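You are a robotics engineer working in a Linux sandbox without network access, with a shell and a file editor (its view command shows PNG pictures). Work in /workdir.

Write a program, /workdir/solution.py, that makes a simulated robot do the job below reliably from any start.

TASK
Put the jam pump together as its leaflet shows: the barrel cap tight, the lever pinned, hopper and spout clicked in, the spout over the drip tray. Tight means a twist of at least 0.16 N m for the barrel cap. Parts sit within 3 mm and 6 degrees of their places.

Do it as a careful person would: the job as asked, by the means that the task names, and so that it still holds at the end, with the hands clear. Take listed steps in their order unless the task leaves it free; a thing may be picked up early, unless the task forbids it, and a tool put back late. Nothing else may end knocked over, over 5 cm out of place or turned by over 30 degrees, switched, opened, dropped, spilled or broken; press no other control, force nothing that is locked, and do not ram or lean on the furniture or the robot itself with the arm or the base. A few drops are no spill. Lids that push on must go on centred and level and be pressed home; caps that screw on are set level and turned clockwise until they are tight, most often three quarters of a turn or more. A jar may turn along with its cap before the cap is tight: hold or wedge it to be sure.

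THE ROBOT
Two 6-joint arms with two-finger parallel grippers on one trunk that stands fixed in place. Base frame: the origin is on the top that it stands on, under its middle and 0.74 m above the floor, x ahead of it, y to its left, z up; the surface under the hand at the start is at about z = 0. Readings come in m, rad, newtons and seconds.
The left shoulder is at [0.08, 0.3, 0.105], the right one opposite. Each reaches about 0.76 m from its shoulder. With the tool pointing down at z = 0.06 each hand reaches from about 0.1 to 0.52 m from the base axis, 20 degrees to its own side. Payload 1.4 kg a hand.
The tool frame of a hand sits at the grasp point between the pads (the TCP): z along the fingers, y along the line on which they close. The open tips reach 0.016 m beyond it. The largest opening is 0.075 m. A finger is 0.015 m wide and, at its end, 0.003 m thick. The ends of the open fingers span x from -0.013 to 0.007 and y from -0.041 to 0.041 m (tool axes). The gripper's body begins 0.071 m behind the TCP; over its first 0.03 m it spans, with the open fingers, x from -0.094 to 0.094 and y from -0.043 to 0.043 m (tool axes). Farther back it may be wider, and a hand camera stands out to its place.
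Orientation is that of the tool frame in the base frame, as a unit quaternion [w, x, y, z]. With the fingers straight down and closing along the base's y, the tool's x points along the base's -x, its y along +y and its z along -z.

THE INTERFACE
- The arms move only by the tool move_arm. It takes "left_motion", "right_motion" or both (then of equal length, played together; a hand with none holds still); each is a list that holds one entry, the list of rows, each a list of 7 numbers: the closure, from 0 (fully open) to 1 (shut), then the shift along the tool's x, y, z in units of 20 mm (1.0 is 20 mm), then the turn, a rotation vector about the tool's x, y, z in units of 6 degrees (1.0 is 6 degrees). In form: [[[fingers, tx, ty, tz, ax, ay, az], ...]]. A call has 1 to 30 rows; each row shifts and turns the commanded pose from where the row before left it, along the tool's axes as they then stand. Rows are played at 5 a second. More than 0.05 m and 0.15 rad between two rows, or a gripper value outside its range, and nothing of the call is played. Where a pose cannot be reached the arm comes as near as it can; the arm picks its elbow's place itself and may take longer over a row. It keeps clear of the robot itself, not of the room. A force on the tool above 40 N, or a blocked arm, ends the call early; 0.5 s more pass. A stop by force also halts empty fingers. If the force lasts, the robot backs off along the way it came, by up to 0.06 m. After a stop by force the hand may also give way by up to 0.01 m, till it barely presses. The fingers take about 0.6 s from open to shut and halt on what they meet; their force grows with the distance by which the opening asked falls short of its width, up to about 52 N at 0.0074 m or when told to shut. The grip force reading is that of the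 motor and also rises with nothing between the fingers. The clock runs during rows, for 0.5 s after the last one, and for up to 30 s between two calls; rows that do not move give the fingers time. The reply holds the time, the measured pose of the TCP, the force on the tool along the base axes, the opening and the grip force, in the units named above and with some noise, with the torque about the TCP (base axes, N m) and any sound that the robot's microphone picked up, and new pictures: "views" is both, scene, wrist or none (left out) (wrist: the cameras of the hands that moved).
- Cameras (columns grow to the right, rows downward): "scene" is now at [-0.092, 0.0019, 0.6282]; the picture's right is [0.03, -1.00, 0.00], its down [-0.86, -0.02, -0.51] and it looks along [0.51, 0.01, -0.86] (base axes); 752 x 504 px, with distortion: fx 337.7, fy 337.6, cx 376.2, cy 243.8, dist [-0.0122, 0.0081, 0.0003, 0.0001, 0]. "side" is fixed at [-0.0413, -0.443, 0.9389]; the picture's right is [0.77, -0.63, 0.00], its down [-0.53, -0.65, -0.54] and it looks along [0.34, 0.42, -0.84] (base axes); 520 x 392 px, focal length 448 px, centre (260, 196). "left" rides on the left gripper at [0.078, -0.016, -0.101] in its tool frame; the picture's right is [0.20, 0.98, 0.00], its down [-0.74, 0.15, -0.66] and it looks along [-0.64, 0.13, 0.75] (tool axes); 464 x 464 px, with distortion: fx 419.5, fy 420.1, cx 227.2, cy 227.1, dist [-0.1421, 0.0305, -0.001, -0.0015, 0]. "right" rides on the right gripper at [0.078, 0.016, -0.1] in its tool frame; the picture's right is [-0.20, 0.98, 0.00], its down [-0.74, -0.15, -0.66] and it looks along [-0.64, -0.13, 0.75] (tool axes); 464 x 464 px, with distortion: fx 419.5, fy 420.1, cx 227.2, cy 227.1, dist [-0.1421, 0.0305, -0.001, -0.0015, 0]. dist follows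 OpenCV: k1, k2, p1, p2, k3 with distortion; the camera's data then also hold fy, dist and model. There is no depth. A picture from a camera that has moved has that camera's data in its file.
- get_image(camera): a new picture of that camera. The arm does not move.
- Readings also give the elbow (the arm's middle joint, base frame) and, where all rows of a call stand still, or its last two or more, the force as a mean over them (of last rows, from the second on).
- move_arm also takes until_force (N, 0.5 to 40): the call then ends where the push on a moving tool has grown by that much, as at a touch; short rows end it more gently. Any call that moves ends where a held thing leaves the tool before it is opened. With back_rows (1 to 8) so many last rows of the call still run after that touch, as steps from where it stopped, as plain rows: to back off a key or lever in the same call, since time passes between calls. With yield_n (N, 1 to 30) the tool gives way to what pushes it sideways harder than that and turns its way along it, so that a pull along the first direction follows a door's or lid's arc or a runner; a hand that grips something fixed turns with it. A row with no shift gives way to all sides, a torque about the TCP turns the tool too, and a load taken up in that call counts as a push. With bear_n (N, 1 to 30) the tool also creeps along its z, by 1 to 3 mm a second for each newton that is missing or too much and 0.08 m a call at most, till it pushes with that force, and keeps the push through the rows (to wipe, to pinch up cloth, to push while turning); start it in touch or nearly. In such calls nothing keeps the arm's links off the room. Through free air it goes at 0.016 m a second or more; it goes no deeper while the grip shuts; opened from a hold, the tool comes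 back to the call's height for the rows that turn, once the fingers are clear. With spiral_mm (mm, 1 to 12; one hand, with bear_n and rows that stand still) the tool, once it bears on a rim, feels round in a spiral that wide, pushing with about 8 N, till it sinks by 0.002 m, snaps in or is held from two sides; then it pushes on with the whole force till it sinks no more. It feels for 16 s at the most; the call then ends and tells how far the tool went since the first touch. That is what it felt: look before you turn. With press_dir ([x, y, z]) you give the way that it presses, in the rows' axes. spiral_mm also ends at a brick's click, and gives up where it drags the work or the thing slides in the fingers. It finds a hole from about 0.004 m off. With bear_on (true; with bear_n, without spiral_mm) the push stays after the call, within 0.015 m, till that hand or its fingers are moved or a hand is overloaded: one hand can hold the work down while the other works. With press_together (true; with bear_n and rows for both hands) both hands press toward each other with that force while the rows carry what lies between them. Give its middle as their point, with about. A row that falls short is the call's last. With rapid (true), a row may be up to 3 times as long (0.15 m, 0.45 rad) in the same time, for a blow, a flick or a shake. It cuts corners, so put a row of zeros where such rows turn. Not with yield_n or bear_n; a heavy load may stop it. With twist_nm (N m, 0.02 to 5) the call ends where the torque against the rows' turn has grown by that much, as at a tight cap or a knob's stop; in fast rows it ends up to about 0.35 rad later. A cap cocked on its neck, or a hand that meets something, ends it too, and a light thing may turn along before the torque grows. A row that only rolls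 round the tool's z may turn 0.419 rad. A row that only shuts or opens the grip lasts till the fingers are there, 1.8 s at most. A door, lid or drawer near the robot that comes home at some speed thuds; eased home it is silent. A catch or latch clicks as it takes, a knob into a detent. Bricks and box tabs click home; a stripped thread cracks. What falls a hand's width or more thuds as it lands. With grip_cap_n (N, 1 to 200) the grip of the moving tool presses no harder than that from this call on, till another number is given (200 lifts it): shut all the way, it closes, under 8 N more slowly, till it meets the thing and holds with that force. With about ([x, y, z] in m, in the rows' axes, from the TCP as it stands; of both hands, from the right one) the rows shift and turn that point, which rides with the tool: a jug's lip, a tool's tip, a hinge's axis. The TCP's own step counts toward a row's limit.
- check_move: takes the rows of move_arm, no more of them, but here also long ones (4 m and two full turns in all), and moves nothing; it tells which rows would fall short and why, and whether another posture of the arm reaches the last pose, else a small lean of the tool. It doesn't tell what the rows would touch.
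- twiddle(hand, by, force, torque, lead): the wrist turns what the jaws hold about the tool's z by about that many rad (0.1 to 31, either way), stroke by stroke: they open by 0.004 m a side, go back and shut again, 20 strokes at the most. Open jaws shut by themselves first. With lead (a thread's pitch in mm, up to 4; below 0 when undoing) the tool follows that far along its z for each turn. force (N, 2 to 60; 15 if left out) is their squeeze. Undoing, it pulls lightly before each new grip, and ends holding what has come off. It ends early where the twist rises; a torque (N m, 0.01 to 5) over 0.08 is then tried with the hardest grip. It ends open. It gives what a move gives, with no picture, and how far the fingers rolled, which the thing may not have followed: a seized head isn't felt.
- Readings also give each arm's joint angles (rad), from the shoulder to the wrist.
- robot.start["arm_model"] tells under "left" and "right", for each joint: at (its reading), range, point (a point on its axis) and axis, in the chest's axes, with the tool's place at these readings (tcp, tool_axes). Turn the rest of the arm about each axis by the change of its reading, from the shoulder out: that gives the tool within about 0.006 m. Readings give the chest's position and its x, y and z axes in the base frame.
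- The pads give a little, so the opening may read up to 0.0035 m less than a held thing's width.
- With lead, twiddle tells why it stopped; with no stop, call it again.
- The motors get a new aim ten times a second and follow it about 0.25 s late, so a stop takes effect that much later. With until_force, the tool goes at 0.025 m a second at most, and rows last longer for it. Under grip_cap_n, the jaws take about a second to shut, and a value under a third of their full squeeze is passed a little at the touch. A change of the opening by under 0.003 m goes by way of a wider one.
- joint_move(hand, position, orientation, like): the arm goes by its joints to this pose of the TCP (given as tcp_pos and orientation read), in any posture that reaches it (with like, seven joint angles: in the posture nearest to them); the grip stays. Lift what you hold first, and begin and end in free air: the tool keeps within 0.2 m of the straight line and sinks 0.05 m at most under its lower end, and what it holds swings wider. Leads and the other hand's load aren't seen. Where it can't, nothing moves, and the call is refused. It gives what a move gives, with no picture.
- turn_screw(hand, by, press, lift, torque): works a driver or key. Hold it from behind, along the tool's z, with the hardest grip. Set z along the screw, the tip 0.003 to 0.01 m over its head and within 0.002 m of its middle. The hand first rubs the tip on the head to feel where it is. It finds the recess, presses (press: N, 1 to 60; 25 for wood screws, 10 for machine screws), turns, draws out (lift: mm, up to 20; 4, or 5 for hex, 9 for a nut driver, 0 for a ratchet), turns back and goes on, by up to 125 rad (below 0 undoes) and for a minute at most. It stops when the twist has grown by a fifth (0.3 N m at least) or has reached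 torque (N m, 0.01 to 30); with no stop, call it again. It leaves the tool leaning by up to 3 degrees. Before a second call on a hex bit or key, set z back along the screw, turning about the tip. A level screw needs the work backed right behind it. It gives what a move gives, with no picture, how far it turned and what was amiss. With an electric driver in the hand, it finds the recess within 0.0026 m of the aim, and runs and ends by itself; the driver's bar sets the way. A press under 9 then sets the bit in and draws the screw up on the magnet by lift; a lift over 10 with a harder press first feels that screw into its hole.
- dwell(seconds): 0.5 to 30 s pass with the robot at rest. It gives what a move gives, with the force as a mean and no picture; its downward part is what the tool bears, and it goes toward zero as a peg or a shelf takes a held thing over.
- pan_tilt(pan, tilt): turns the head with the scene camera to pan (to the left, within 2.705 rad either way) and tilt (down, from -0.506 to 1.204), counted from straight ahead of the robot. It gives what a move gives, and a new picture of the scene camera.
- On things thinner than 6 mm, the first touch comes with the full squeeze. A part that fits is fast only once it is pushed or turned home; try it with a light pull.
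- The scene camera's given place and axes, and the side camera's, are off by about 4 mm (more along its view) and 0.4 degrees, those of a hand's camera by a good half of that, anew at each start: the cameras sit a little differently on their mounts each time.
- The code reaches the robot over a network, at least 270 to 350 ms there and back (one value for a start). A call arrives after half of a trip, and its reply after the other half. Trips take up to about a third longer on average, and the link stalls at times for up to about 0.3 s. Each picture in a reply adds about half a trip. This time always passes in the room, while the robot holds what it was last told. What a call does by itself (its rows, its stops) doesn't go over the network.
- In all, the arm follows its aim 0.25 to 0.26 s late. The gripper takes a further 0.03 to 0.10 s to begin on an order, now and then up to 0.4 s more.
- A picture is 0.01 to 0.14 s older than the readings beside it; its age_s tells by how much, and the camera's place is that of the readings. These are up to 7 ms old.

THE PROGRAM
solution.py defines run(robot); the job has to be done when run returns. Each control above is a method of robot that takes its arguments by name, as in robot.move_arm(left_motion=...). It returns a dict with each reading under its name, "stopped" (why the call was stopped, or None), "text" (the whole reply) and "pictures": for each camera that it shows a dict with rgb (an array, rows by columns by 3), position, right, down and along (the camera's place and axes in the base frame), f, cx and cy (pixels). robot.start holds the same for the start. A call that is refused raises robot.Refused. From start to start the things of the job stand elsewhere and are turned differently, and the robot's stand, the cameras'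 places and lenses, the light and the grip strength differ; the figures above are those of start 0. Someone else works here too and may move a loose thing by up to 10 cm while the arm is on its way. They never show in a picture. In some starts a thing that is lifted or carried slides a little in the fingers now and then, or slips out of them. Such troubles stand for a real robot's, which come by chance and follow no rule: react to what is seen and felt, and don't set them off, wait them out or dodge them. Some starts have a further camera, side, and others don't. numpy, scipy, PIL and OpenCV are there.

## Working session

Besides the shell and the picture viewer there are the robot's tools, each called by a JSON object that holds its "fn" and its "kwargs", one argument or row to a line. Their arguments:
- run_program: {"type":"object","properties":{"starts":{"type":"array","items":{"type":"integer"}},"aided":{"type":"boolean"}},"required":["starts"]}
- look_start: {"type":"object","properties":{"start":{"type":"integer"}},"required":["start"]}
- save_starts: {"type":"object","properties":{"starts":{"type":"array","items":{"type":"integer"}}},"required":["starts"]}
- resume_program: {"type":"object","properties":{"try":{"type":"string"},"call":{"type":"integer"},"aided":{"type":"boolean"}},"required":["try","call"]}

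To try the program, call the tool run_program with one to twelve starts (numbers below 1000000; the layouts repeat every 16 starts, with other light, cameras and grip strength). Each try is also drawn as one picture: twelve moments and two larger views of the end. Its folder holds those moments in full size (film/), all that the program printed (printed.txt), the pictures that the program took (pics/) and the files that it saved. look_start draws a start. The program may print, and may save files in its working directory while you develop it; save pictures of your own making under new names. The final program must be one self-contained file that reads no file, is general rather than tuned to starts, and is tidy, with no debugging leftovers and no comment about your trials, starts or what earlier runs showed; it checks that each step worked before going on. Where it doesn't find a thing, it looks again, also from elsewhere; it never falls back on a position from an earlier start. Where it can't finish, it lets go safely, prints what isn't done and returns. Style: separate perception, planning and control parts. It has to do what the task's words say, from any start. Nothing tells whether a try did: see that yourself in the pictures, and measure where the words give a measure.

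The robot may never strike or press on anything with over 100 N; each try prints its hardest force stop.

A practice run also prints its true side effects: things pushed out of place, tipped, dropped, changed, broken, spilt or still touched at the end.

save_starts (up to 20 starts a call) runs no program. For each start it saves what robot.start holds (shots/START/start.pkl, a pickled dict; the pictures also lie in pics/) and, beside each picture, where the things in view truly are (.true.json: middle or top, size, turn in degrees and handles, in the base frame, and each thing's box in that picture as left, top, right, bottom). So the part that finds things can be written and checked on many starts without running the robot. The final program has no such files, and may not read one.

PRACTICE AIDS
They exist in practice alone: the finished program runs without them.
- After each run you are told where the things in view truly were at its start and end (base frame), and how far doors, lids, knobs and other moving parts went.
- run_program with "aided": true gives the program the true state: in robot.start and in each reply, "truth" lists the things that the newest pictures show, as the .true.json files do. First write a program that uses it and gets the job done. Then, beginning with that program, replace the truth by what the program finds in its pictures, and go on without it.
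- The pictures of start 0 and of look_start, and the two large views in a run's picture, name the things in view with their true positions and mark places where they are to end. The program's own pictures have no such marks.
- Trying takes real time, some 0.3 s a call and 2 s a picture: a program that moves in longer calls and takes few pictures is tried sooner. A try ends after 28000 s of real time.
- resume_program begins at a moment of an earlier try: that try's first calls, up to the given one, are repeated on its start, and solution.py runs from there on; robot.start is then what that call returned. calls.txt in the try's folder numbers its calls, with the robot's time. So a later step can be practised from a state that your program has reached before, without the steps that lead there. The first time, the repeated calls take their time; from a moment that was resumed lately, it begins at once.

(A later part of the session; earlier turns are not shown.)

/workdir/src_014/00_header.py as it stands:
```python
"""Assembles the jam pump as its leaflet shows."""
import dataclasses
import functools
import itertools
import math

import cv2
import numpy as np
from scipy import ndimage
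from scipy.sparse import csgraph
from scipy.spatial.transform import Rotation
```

```bash
cd /workdir && ls && wc -l src/*.py && ls dev runs
```

```text
build.sh
dev
lib.py
mk.sh
pics
runs
shots
solution.py
src
src_014
start0
tmp
tools.py
    15 src/00_header.py
   195 src/10_geometry.py
   177 src/20_shapes.py
   175 src/22_parts.py
    89 src/24_body.py
   198 src/30_edges.py
   149 src/32_belief.py
   132 src/34_tracking.py
   321 src/36_finding.py
   170 src/40_room.py
   134 src/42_steps.py
   283 src/44_planner.py
   255 src/50_arms.py
   576 src/60_job.py
  2869 total
dev:
b2.py
b3.py
ba0.py
base0.py
bundle.py
cfg.txt
crops.py
data.py
ed.py
exp_cap.py
exp_sag.py
fitbase.py
fitbase2.py
fitfinger.py
fitspout.py
hooks.py
kin0.py
kin2.py
kincal.py
lay.py
main1.py
main_data.py
models.py
off.py
pics.py
rec.py
replay.py
scans.py
selfcol.py
show.py
t_calls.py
t_depth.py
t_ekf.py
t_find.py
t_find2.py
t_plan.py
t_score.py
t_score2.py
t_top.py
t_truth.py
t_txt.py
t_why.py

runs:
002_start0
003_start0
004_start0
005_start0
006_start4
007_start4
008_start4
009_start2
010_start2
010_start4
011_start0
012_start0
013_start0
014_start0
014_start1
014_start10
014_start12
015_start16
015_start17
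015_start18
015_start19
015_start20
015_start21
015_start22
015_start23
016_start24
016_start27
016_start29
016_start30
016_start31
017_start34
017_start37
017_start40
017_start43
018_start34
018_start35
018_start38
018_start40
```

```bash
cd /workdir && cat src/00_header.py src/10_geometry.py src/20_shapes.py src/22_parts.py
```

```text
"""Assembles the jam pump as its leaflet shows."""
import contextlib
import copy
import dataclasses
import functools
import itertools
import math
import re

import cv2
import numpy as np
from scipy import ndimage
from scipy.spatial.distance import cdist
from scipy.spatial.transform import Rotation

# ======================================================================================
# Geometry: rigid transforms and the arms' kinematics
# ======================================================================================

MM = 1e-3
DEG = math.pi / 180
EX, EY, EZ = np.eye(3)
HANDS = ("left", "right")
SIDE = {"left": -1.0, "right": 1.0}
OTHER = {"left": "right", "right": "left"}


def unit(v):
    return np.asarray(v, float) / np.linalg.norm(v)


def wrap(angle):
    return (angle + math.pi) % (2 * math.pi) - math.pi


def skew(v):
    return np.array([[0, -v[2], v[1]], [v[2], 0, -v[0]], [-v[1], v[0], 0.0]])


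def rot(vector):
    return cv2.Rodrigues(np.asarray(vector, float))[0]


def rotvec(matrix):
    return Rotation.from_matrix(matrix[:3, :3]).as_rotvec()


def rot_between(a, b):
    """The smallest rotation that takes direction a to direction b."""
    axis = np.cross(a, b)
    return rot(axis / (np.linalg.norm(axis) + 1e-12) * math.atan2(np.linalg.norm(axis), np.dot(a, b)))


def pose(position=(0, 0, 0), rotation=None):
    out = np.eye(4)
    out[:3, 3] = position
    if rotation is not None:
        out[:3, :3] = rotation
    return out


def flat_pose(x, y, yaw, z=0.0):
    return pose((x, y, z), rot(EZ * yaw))


def turn(axis, angle):
    return pose(rotation=rot(np.asarray(axis, float) * angle))


def inv(frame):
    return pose(-frame[:3, :3].T @ frame[:3, 3], frame[:3, :3].T)


def apply(frame, points):
    return np.asarray(points, float) @ frame[:3, :3].T + frame[:3, 3]


def yaw_of(frame):
    return math.atan2(frame[1, 0], frame[0, 0])


def tilt_of(frame):
    return math.acos(np.clip(frame[2, 2], -1, 1))


def exp6(delta):
    return pose(delta[:3], rot(delta[3:]))


def log6(frame):
    return np.r_[frame[:3, 3], rotvec(frame)]


def adjoint(frame):
    """Carries a small motion from the frame's own axes to those that the frame is given in."""
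    out = np.zeros((6, 6))
    out[:3, :3] = out[3:, 3:] = frame[:3, :3]
    out[:3, 3:] = skew(frame[:3, 3]) @ frame[:3, :3]
    return out


def spread(shift, angle):
    """Covariance of a pose from its standard deviations in mm and degrees."""
    return np.diag(np.r_[np.ones(3) * shift * MM, np.ones(3) * angle * DEG] ** 2)


def blend(a, b, share):
    return pose(a[:3, 3] + share * (b[:3, 3] - a[:3, 3]), a[:3, :3] @ rot(share * rotvec(inv(a) @ b)))


def gap(a, b):
    """Distance and angle between two poses."""
    return np.linalg.norm(a[:3, 3] - b[:3, 3]), np.linalg.norm(rotvec(inv(a) @ b))


def shifted(frame, offset):
    return pose(frame[:3, 3] + offset, frame[:3, :3])


UPPER_ARM, FOREARM, FOREARM_BEND, WRIST_LINK = 0.264, math.hypot(0.06, 0.245), math.atan2(0.06, 0.245), 0.074
WRIST_TO_TCP = np.array([0.044, 0.0, 0.1663])
JOINT_LOW = np.array([-2.583, -1.536, 0.035, -1.536, -1.536, -2.059])
JOINT_HIGH = np.array([3.019, 2.059, 3.054, 1.536, 1.536, 2.059])


def arm_root(hand):
    return np.array([0.06, -0.3 * SIDE[hand], 0.0])


def _axis_rotations(axis, angles):
    i, j = (axis + 1) % 3, (axis + 2) % 3
    out = np.zeros(np.shape(angles) + (3, 3))
    out[..., axis, axis] = 1
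    out[..., i, i] = out[..., j, j] = np.cos(angles)
    out[..., j, i] = np.sin(angles)
    out[..., i, j] = -out[..., j, i]
    return out


def link_frames(hand, q):
    """Frames (..., 7, 4, 4) at the six joints and at the TCP, for joint angles (..., 6)."""
    q, s = np.asarray(q, float), SIDE[hand]
    chain = ((arm_root(hand), 2, s * q[..., 0]), ((0.02, 0, 0.105), 1, q[..., 1]), ((0, 0, UPPER_ARM), 1, q[..., 2]),
             ((-0.06, 0, 0.245), 1, q[..., 3]), ((0, 0, WRIST_LINK), 0, s * q[..., 4]), ((0, 0, 0), 2, s * q[..., 5]),
             (WRIST_TO_TCP, 2, 0 * q[..., 5]))
    out = np.zeros(q.shape[:-1] + (7, 4, 4))
    out[..., 3, 3] = 1
    rotation, position = np.eye(3), np.zeros(3)
    for k, (offset, axis, angle) in enumerate(chain):
        position = position + rotation @ np.asarray(offset, float)
        rotation = rotation @ _axis_rotations(axis, angle)
        out[..., k, :3, :3], out[..., k, :3, 3] = rotation, position
    return out


def forward(hand, q):
    return link_frames(hand, q)[..., 6, :, :]


def inverse(hand, tool):
    """Joint angles (..., 6) for tool poses (..., 4, 4); NaN where the arm is too short."""
    s, rotation = SIDE[hand], tool[..., :3, :3]
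    wrist = tool[..., :3, 3] - rotation @ WRIST_TO_TCP - arm_root(hand)
    swing = np.arctan2(wrist[..., 1], wrist[..., 0])
    m = _axis_rotations(2, -swing) @ rotation
    pitch = (np.arctan2(m[..., 0, 2], m[..., 2, 2]) + 0.5) % (2 * math.pi) - 0.5
    out = np.hypot(wrist[..., 0], wrist[..., 1]) - 0.02 - WRIST_LINK * np.sin(pitch)
    up = wrist[..., 2] - 0.105 - WRIST_LINK * np.cos(pitch)
    cosine = (out ** 2 + up ** 2 - UPPER_ARM ** 2 - FOREARM ** 2) / (2 * UPPER_ARM * FOREARM)
    bend = np.where(np.abs(cosine) <= 1, np.arccos(np.clip(cosine, -1, 1)), np.nan)
    lean = np.arctan2(out, up) - np.arctan2(FOREARM * np.sin(bend), UPPER_ARM + FOREARM * np.cos(bend))
    elbow = bend + FOREARM_BEND
    return np.stack([s * swing, lean, elbow, pitch - lean - elbow, s * np.arcsin(np.clip(-m[..., 1, 2], -1, 1)),
                     s * np.arctan2(m[..., 1, 0], m[..., 1, 1])], -1)


def joint_margin(q):
    """How far the joints are from their ends, in rad; a nearly straight elbow counts as an end."""
    room = np.minimum(q - JOINT_LOW, JOINT_HIGH - q)
    room[..., 2] = np.minimum(room[..., 2], 0.5 * (q[..., 2] - FOREARM_BEND - 0.15))
    return np.nan_to_num(room.min(-1), nan=-1.0)



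STIFFNESS = np.array([80.0, 80.0, 80.0, 10.0, 10.0, 10.0])
LINK_MASSES = ((1, (0, 0, 0.13), 1.5), (2, (-0.05, 0, 0.13), 1.0), (3, (-0.03, 0, 0.04), 0.45),
               (4, (0, 0, 0.01), 0.37), (5, (0, 0, 0.07), 0.7))


def joint_axes(hand, frames):
    s = SIDE[hand]
    return np.stack([sign * frames[..., k, :3, axis]
                     for k, (axis, sign) in enumerate(((2, s), (1, 1), (1, 1), (1, 1), (0, s), (2, s)))], -2)


def arm_jacobian(hand, frames, point):
    """Velocity of a point that rides with the tool, and the tool's rate of turn, for each joint."""
    axes = joint_axes(hand, frames)
    return np.r_[np.cross(axes, point - frames[:6, :3, 3]).T, axes.T]


def gravity_torques(hand, frames):
    axes, torques = joint_axes(hand, frames), np.zeros(frames.shape[:-3] + (6,))
    for link, centre, mass in LINK_MASSES:
        where = frames[..., link, :3, :3] @ np.array(centre) + frames[..., link, :3, 3]
        lever, axis = where[..., None, :] - frames[..., :link + 1, :3, 3], axes[..., :link + 1, :]
        torques[..., :link + 1] += 9.81 * mass * (axis[..., 1] * lever[..., 0] - axis[..., 0] * lever[..., 1])
    return torques


# ======================================================================================
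# Shapes: edges that a camera can see and solids that hide them (written in mm)
# ======================================================================================

class Shape:
    """A rigid thing as sampled edges, round outlines, and the boxes and cylinders that fill it.

    The first `opaque` solids (all, if that is None) block the view. Each solid is also kept as a convex patch with
    the colour that is set when it is added; later patches cover earlier ones.
    """

    def __init__(self, spacing=2.0, colour=None):
        self.spacing = spacing
        self.points, self.tangents = np.zeros((0, 3)), np.zeros((0, 3))
        self.limbs, self.spheres, self.solids, self.patches = [], [], [], []
        self.opaque, self.colour = None, colour

    def _edge(self, points, tangents):
        self.points = np.r_[self.points, np.asarray(points) * MM]
        self.tangents = np.r_[self.tangents, tangents]

    def _count(self, length):
        return max(2, int(length / self.spacing + 0.37))

    def line(self, a, b, trim=0.0):
        a, b = np.array(a, float), np.array(b, float)
        along = unit(b - a)
        a, b = a + trim * along, b - trim * along
        n = self._count(np.linalg.norm(b - a))
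        self._edge(a + np.outer((np.arange(n) + 0.5) / n, b - a), np.tile(along, (n, 1)))

    def rectangle(self, x0, x1, y0, y1, z, trim=0.0):
        corners = [(x0, y0, z), (x1, y0, z), (x1, y1, z), (x0, y1, z)]
        for k in range(4):
            self.line(corners[k - 1], corners[k], trim)

    def circle(self, centre, radius, axis=EZ, arc=(0.0, 2 * math.pi)):
        n = max(4, self._count(radius * (arc[1] - arc[0])))
        angle = arc[0] + (np.arange(n) + 0.5) / n * (arc[1] - arc[0])
        frame = rot_between(EZ, axis)
        outward = np.c_[np.cos(angle), np.sin(angle), 0 * angle] @ frame.T
        self._edge(np.asarray(centre) + radius * outward, np.cross(axis, outward))

    def limb(self, a, b, radius_a, radius_b=None):
        """The outline of a cylinder or cone from a to b."""
        a, b = np.array(a, float), np.array(b, float)
        radius_b = radius_a if radius_b is None else radius_b
        self.limbs.append((a * MM, b * MM, radius_a * MM, radius_b * MM, self._count(np.linalg.norm(b - a))))

    def sphere(self, centre, radius):
        centre = np.array(centre, float)
        self.spheres.append((centre * MM, radius * MM))
        self.cylinder(centre - 0.7 * radius * EZ, centre + 0.7 * radius * EZ, 0.7 * radius)

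    def solid(self, is_round, frame, half):
        angle = np.arange(16) * math.pi / 8
        rim = np.c_[np.cos(angle), np.sin(angle)] if is_round else [(1, 1), (1, -1), (-1, 1), (-1, -1)]
        self.solids.append((is_round, frame, half))
        self.patches.append((self.colour, apply(frame, np.array([(*xy, z) for xy in rim for z in (-1, 1)]) * half)))

    def box(self, x0, x1, y0, y1, z0, z1):
        low, high = np.array([x0, y0, z0]) * MM, np.array([x1, y1, z1]) * MM
        self.solid(False, pose((low + high) / 2), (high - low) / 2)

    def cylinder(self, a, b, radius):
        a, b = np.array(a, float) * MM, np.array(b, float) * MM
        half = np.array([radius * MM, radius * MM, np.linalg.norm(b - a) / 2])
        self.solid(True, pose((a + b) / 2, rot_between(EZ, unit(b - a))), half)

    def rod(self, a, b, radius):
        self.cylinder(a, b, radius)
        self.limb(a, b, radius)

    def slab(self, x0, x1, y0, y1, z0, z1, radius):
        """A box with rounded edges; its outline depends on where it is seen from."""
        r = radius
        self.box(x0 + r, x1 - r, y0 + r, y1 - r, z0, z1)
        self.box(x0, x1, y0 + r, y1 - r, z0 + r, z1 - r)
        self.box(x0 + r, x1 - r, y0, y1, z0 + r, z1 - r)
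        corners = [(x0 + r, y0 + r), (x1 - r, y0 + r), (x1 - r, y1 - r), (x0 + r, y1 - r)]
        for k in range(4):
            self.limb((*corners[k - 1], z1 - r), (*corners[k], z1 - r), r)
            self.limb((*corners[k], z0 + r), (*corners[k], z1 - r), r)

    def rounded_rectangle(self, a, b, radius, z):
        for k, (x, y) in enumerate(((1, 1), (-1, 1), (-1, -1), (1, -1))):
            self.circle((x * (a - radius), y * (b - radius), z), radius, arc=(k * math.pi / 2, (k + 1) * math.pi / 2))
        for sign in (-1, 1):
            self.line((sign * a, radius - b, z), (sign * a, b - radius, z))
            self.line((radius - a, sign * b, z), (a - radius, sign * b, z))

    def drum(self, x, y, radius, z0, z1, rims=()):
        """An upright cylinder with its outline, and circles given as (radius, height)."""
        self.cylinder((x, y, z0), (x, y, z1), radius)
        self.limb((x, y, z0), (x, y, z1), radius)
        for r, z in rims:
            self.circle((x, y, z), r)

    def _limbs(self):
        """One row for each sample of an outline: start, end, both radii and the share of the way."""
        rows = [np.r_[a, b, ra, rb, (k + 0.5) / n] for a, b, ra, rb, n in self.limbs for k in range(n)]
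        return np.array(rows).reshape(-1, 9)

    def _solids(self):
        is_round, frames, halves = (np.array(column) for column in zip(*self.solids))
        return is_round, frames[:, :3, :3], frames[:, None, :3, 3], halves[:, None]

    def cloud(self):
        """Points on the surface, about a centimetre apart."""
        points = np.concatenate([self.edges_from(eye)[0] for eye in (EX, EY, EX + EY, EX - EY)])
        return points[np.unique(np.rint(points / 0.009), axis=0, return_index=True)[1]]

    def bounds(self):
        _, axes, middles, halves = self._solids
        reach = halves @ np.abs(axes).transpose(0, 2, 1)
        return (middles - reach).min((0, 1)), (middles + reach).max((0, 1))

    def distance(self, points):
        """How far each point is from the nearest solid; negative inside."""
        is_round, axes, middles, halves = self._solids
        local = np.abs((points - middles) @ axes)
        local[is_round, :, 0] = np.hypot(local[is_round, :, 0], local[is_round, :, 1])
        local[is_round, :, 1] = 0
        beyond = local - halves
        inside = np.minimum(np.maximum(np.maximum(beyond[..., 0], beyond[..., 1]), beyond[..., 2]), 0)
        outside = np.maximum(beyond, 0)
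        return (np.sqrt(np.einsum("kni,kni->kn", outside, outside)) + inside).min(0)

    def edges_from(self, eye):
        """Edge points and their tangents, with the outlines as they are seen from eye."""
        points, tangents = [self.points], [self.tangents]
        a, b, ra, rb, share = np.split(self._limbs, (3, 6, 7, 8), axis=1)
        length = np.linalg.norm(b - a, axis=1, keepdims=True)
        axis = (b - a) / length
        along = ((eye - a) * axis).sum(1, keepdims=True)
        across = eye - a - axis * along
        reach = np.linalg.norm(across, axis=1, keepdims=True) + 1e-9
        cosine = (ra + (rb - ra) / length * along) / reach
        seen = np.abs(cosine[:, 0]) < 1
        aside = np.sqrt(np.maximum(1 - cosine ** 2, 0)) * np.cross(axis, across)
        for sign in (-1, 1):
            outward = (cosine * across + sign * aside) / reach
            start, run = a + ra * outward, b - a + (rb - ra) * outward
            points.append((start + share * run)[seen])
            tangents.append((run / np.linalg.norm(run, axis=1, keepdims=True))[seen])
        for centre, radius in self.spheres:
            sight = unit(eye - centre)
            angle = np.arange(32) * math.pi / 16
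            outward = np.c_[np.cos(angle), np.sin(angle), 0 * angle] @ rot_between(EZ, sight).T
            lean = radius / np.linalg.norm(eye - centre)
            points.append(centre + radius * (math.sqrt(1 - lean ** 2) * outward + lean * sight))
            tangents.append(np.cross(sight, outward))
        return np.concatenate(points), np.concatenate(tangents)

    def hides(self, points, eye, grow):
        """Which points have one of the solids, grown by that much, between them and the eye."""
        if not self.solids:
            return np.zeros(len(points), bool)
        is_round, axes, middles, halves = (column[:self.opaque] for column in self._solids)
        start, ray = (points - middles) @ axes, (eye - points) @ axes + 1e-10
        halves = np.maximum(halves + grow, 0.1 * MM)
        first, second = (-halves - start) / ray, (halves - start) / ray
        near, far = np.minimum(first, second), np.maximum(first, second)
        enter = np.maximum(np.maximum(near[..., 0], near[..., 1]), np.maximum(near[..., 2], 0))
        leave = np.minimum(np.minimum(far[..., 0], far[..., 1]), np.minimum(far[..., 2], 1))
        (x, y), (dx, dy) = start[is_round].transpose(2, 0, 1)[:2], ray[is_round].transpose(2, 0, 1)[:2]
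        a, b = dx * dx + dy * dy, dx * x + dy * y
        root = np.sqrt(np.maximum(b * b - a * (x * x + y * y - halves[is_round, :, 0] ** 2), 0))
        enter[is_round] = np.maximum(enter[is_round], (-b - root) / a)
        leave[is_round] = np.minimum(leave[is_round], (-b + root) / a)
        return (enter < leave).any(0)


# ======================================================================================
# The pump's parts. Each frame lies on the table under its part; the base's x points to its back.
# ======================================================================================

NECK, BARREL, SOCKET, HINGE, TRAY_BAY = (54.3, 52.3), (5.3, -52.1), (-9.9, 14.2), (80.7, -52.1), (-63.3, 13.1)
HINGE_HEIGHT = 149.0


def base_shape():
    s = Shape(2.5, "red")
    s.slab(-98, 83.3, -98, 98, 0.7, 10.7, 4)
    s.colour = None
    s.slab(-24.7, 91.3, -87.9, 87.9, 10.7, 59.7, 1.5)
    s.rectangle(-94.1, -32.5, -38.8, 65, 16.7, trim=1)
    s.rectangle(-92.1, -34.5, -36.8, 63, 16.7, trim=1)
    s.spacing, deck = 2.0, 59.7
    s.drum(*NECK, 27, deck, 76.8, rims=[(27, 76.8), (27, deck)])
    s.drum(*NECK, 22.9, 76.8, 92.3, rims=[(22.9, 92.3), (17.6, 91.6)])
    s.drum(*BARREL, 19.2, deck, 110, rims=[(18, 111.9), (15.2, 111.9), (19.2, deck)])
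    s.drum(*SOCKET, 13, deck, 74.6, rims=[(12.8, 74.6), (8.7, 74.6), (13, deck)])
    front, back, right, left, floor, top = 68.9, 96.0, -65.8, -38.3, 140.0, 165.1
    s.box(front, back, right, left, deck, floor)
    s.line((front, right, floor), (front, left, floor))
    s.line((front, right, deck), (front, left, deck))
    for y, inward in ((right, 1), (left, -1)):
        s.box(front, back, *sorted((y, y + 7.2 * inward)), floor, top)
        s.line((front, y, deck), (front, y, top))
        s.line((back, y, deck), (back, y, top))
        s.line((front, y + 7.2 * inward, floor), (front, y + 7.2 * inward, top - 3))
        s.line((front, y, top), (back, y, top))
        s.line((front, y + 4.8 * inward, top), (back, y + 4.8 * inward, top))
        s.line((front, y, deck), (back - 5, y, deck))
        s.circle((HINGE[0], y, HINGE_HEIGHT), 4.3, EY)
    return s


def tray_shape():
    s = Shape(2.0, "grey")
    s.rounded_rectangle(26.2, 48.2, 6.7, 17)
    s.rounded_rectangle(25.0, 47.0, 5.5, 17)
    s.rounded_rectangle(25.4, 47.5, 6.7, 0)
    s.box(-25.2, 25.2, -47.2, 47.2, 0, 16.5)
    return s


def ball_shape():
    s = Shape(colour="red")
    s.sphere((0, 0, 8), 8)
    return s


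def cage_shape():
    s = Shape(1.2, "blue")
    s.drum(0, 0, 17.4, 0, 6.5, rims=[(17.4, 6.5), (17.4, 1.5)])
    s.drum(0, 0, 5.9, 6.5, 29, rims=[(5.4, 30)])
    return s


def piston_shape():
    s = Shape(1.2, "grey")
    s.drum(0, 0, 12.9, 1, 14.7, rims=[(12.9, 14.7), (12.8, 1.1), (13, 6.1), (13, 8.4)])
    s.colour = None
    s.drum(0, 0, 4.95, 14.7, 79, rims=[(3.9, 80)])
    return s


def cap_shape():
    s = Shape(1.5, "gold")
    s.drum(0, 0, 24.7, 0, 14, rims=[(24.7, 0), (21.9, 0)])
    s.drum(0, 0, 23.9, 14, 18, rims=[(23.9, 18)])
    s.spacing = 1.0
    s.circle((0, 0, 18), 5.3)
    return s


def lever_shape():
    """Its origin is under the hole; the handle points along -x."""
    s = Shape(2.0, "grey")
    s.box(-101.4, 9.8, -5.85, 5.85, 0, 17.7)
    s.rectangle(-101.4, 9.8, -5.85, 5.85, 17.7, trim=0.5)
    for y in (-5.85, 5.85):
        s.line((-101.4, y, 0.2), (9.8, y, 0.2))
        s.line((9.8, y, 0), (9.8, y, 17.7))
        s.circle((0, y, 9), 4.5, EY)
    s.colour = "black"
    s.rod((-150, 0, 9), (-102, 0, 9), 8.8)
    s.circle((-152.5, 0, 9), 7.4, EX)
    s.circle((-101.4, 0, 9), 8.8, EX)
    return s


def pin_shape():
    """Its origin is under the head's inner face; the shaft points along y."""
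    s = Shape(1.2, "grey")
    corners = [(10.9 * math.cos(k * math.pi / 3), 9.5 + 10.9 * math.sin(k * math.pi / 3)) for k in range(6)]
    for k, (x, z) in enumerate(corners):
        s.line((x, -21, z), (x, 0, z), trim=1.5)
        for y in (-21, 0):
            s.line((x, y, z), (corners[k - 1][0], y, corners[k - 1][1]), trim=1)
    s.rod((0, 0, 9.5), (0, 29.5, 9.5), 3.9)
    s.limb((0, 29.5, 9.5), (0, 33.1, 9.5), 3.9, 2.3)
    s.circle((0, 33.1, 9.5), 2.3, EY)
    s.colour = "red"
    s.cylinder((0, -21, 9.5), (0, 0, 9.5), 9.8)
    return s


def spout_shape():
    """Its origin is under the stem; the tube points along -x."""
    s = Shape(1.5, "grey")
    s.drum(0, 0, 11.4, 13.7, 40, rims=[(9.9, 41), (11.4, 13.7)])
    s.drum(0, 0, 7.2, 0, 13.7, rims=[(7.2, 0)])
    root, bend, tip = (-11, 0, 32.5), (-37, 0, 33.3), (-62.3, 0, 36.8)
    s.rod(root, bend, 3.8)
    s.limb(bend, tip, 3.7, 2.9)
    s.cylinder(bend, tip, 2.9)
    s.circle(tip, 2.9, unit(np.subtract(tip, bend)))
    return s


def hopper_shape():
    s = Shape(2.0, "blue")
    s.drum(0, 0, 26.8, 0, 19.5, rims=[(26.8, 0), (26.8, 19.5), (23.1, 19.5)])
    s.opaque, s.colour = 1, None
    s.limb((0, 0, 19.5), (0, 0, 64), 27.6, 46.1)
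    s.drum(0, 0, 46.1, 64, 104, rims=[(47.1, 104), (42.9, 104)])
    s.cylinder((0, 0, 19.5), (0, 0, 42), 35)
    s.cylinder((0, 0, 42), (0, 0, 64), 44)
    return s


def lid_shape():
    s = Shape(2.0, "blue")
    s.drum(0, 0, 47.6, 7.5, 10.4, rims=[(47.6, 7.7), (47.6, 10.4)])
    s.cylinder((0, 0, 0), (0, 0, 7.5), 41)
    s.spacing = 1.2
    s.drum(0, 0, 6.8, 14, 23.7)
    s.drum(0, 0, 10.7, 23.7, 32.5, rims=[(10.7, 23.7), (10.5, 33)])
    return s


def add_board(s, right, left):
    """A board that leans back on its easel, with its lower edge along y."""
    s.solid(False, pose(np.array([75, (right + left) / 2, 132.5]) * MM, rot(EY * math.atan2(146, 263))),
            np.array([3, (left - right) / 2, 151]) * MM)
    s.box(146, 193, right, left, 0, 255)
    s.box(75, 146, right, left, 0, 130)


def leaflet_shape():
    """Its origin is under the middle of the board's lower edge."""
    s = Shape(6.0)
    corners = [(0, -210, 2), (0, 210, 2), (146, 210, 265), (146, -210, 265)]
    for k in range(4):
        s.line(corners[k - 1], corners[k], trim=3)
    add_board(s, -210, 210)
    return s


SHAPES = {"base": base_shape(), "tray": tray_shape(), "ball": ball_shape(), "cage": cage_shape(),
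          "piston": piston_shape(), "cap": cap_shape(), "lever": lever_shape(), "pin": pin_shape(),
          "spout": spout_shape(), "hopper": hopper_shape(), "lid": lid_shape(), "leaflet": leaflet_shape()}


def lying(name, about_x=0.0, about_y=0.0):
    """The pose of a part that has been tipped by such angles, in degrees, and lies on the table round the origin."""
    frame = turn(EY, about_y * DEG) @ turn(EX, about_x * DEG)
    points = apply(frame, np.concatenate([corners for _, corners in SHAPES[name].patches]))
    return shifted(frame, -np.r_[(points.min(0) + points.max(0))[:2] / 2, points[:, 2].min()])


TOPPLED = {"cage": [(0, 116)], "piston": [(0, 97)], "cap": [(0, 180), (0, 90)], "lever": [(90, 0)],
           "pin": [(90, 0)], "spout": [(90, -7.7), (-90, -7.7)], "hopper": [(0, 71), (0, 180)], "lid": [(0, 180), (0, 149)]}
TOPPLED = {name: [lying(name, *angles) for angles in TOPPLED.get(name, ())] for name in SHAPES}
ROUND_AXIS = {"ball": EZ, "cage": EZ, "piston": EZ, "cap": EZ, "hopper": EZ, "lid": EZ}
```

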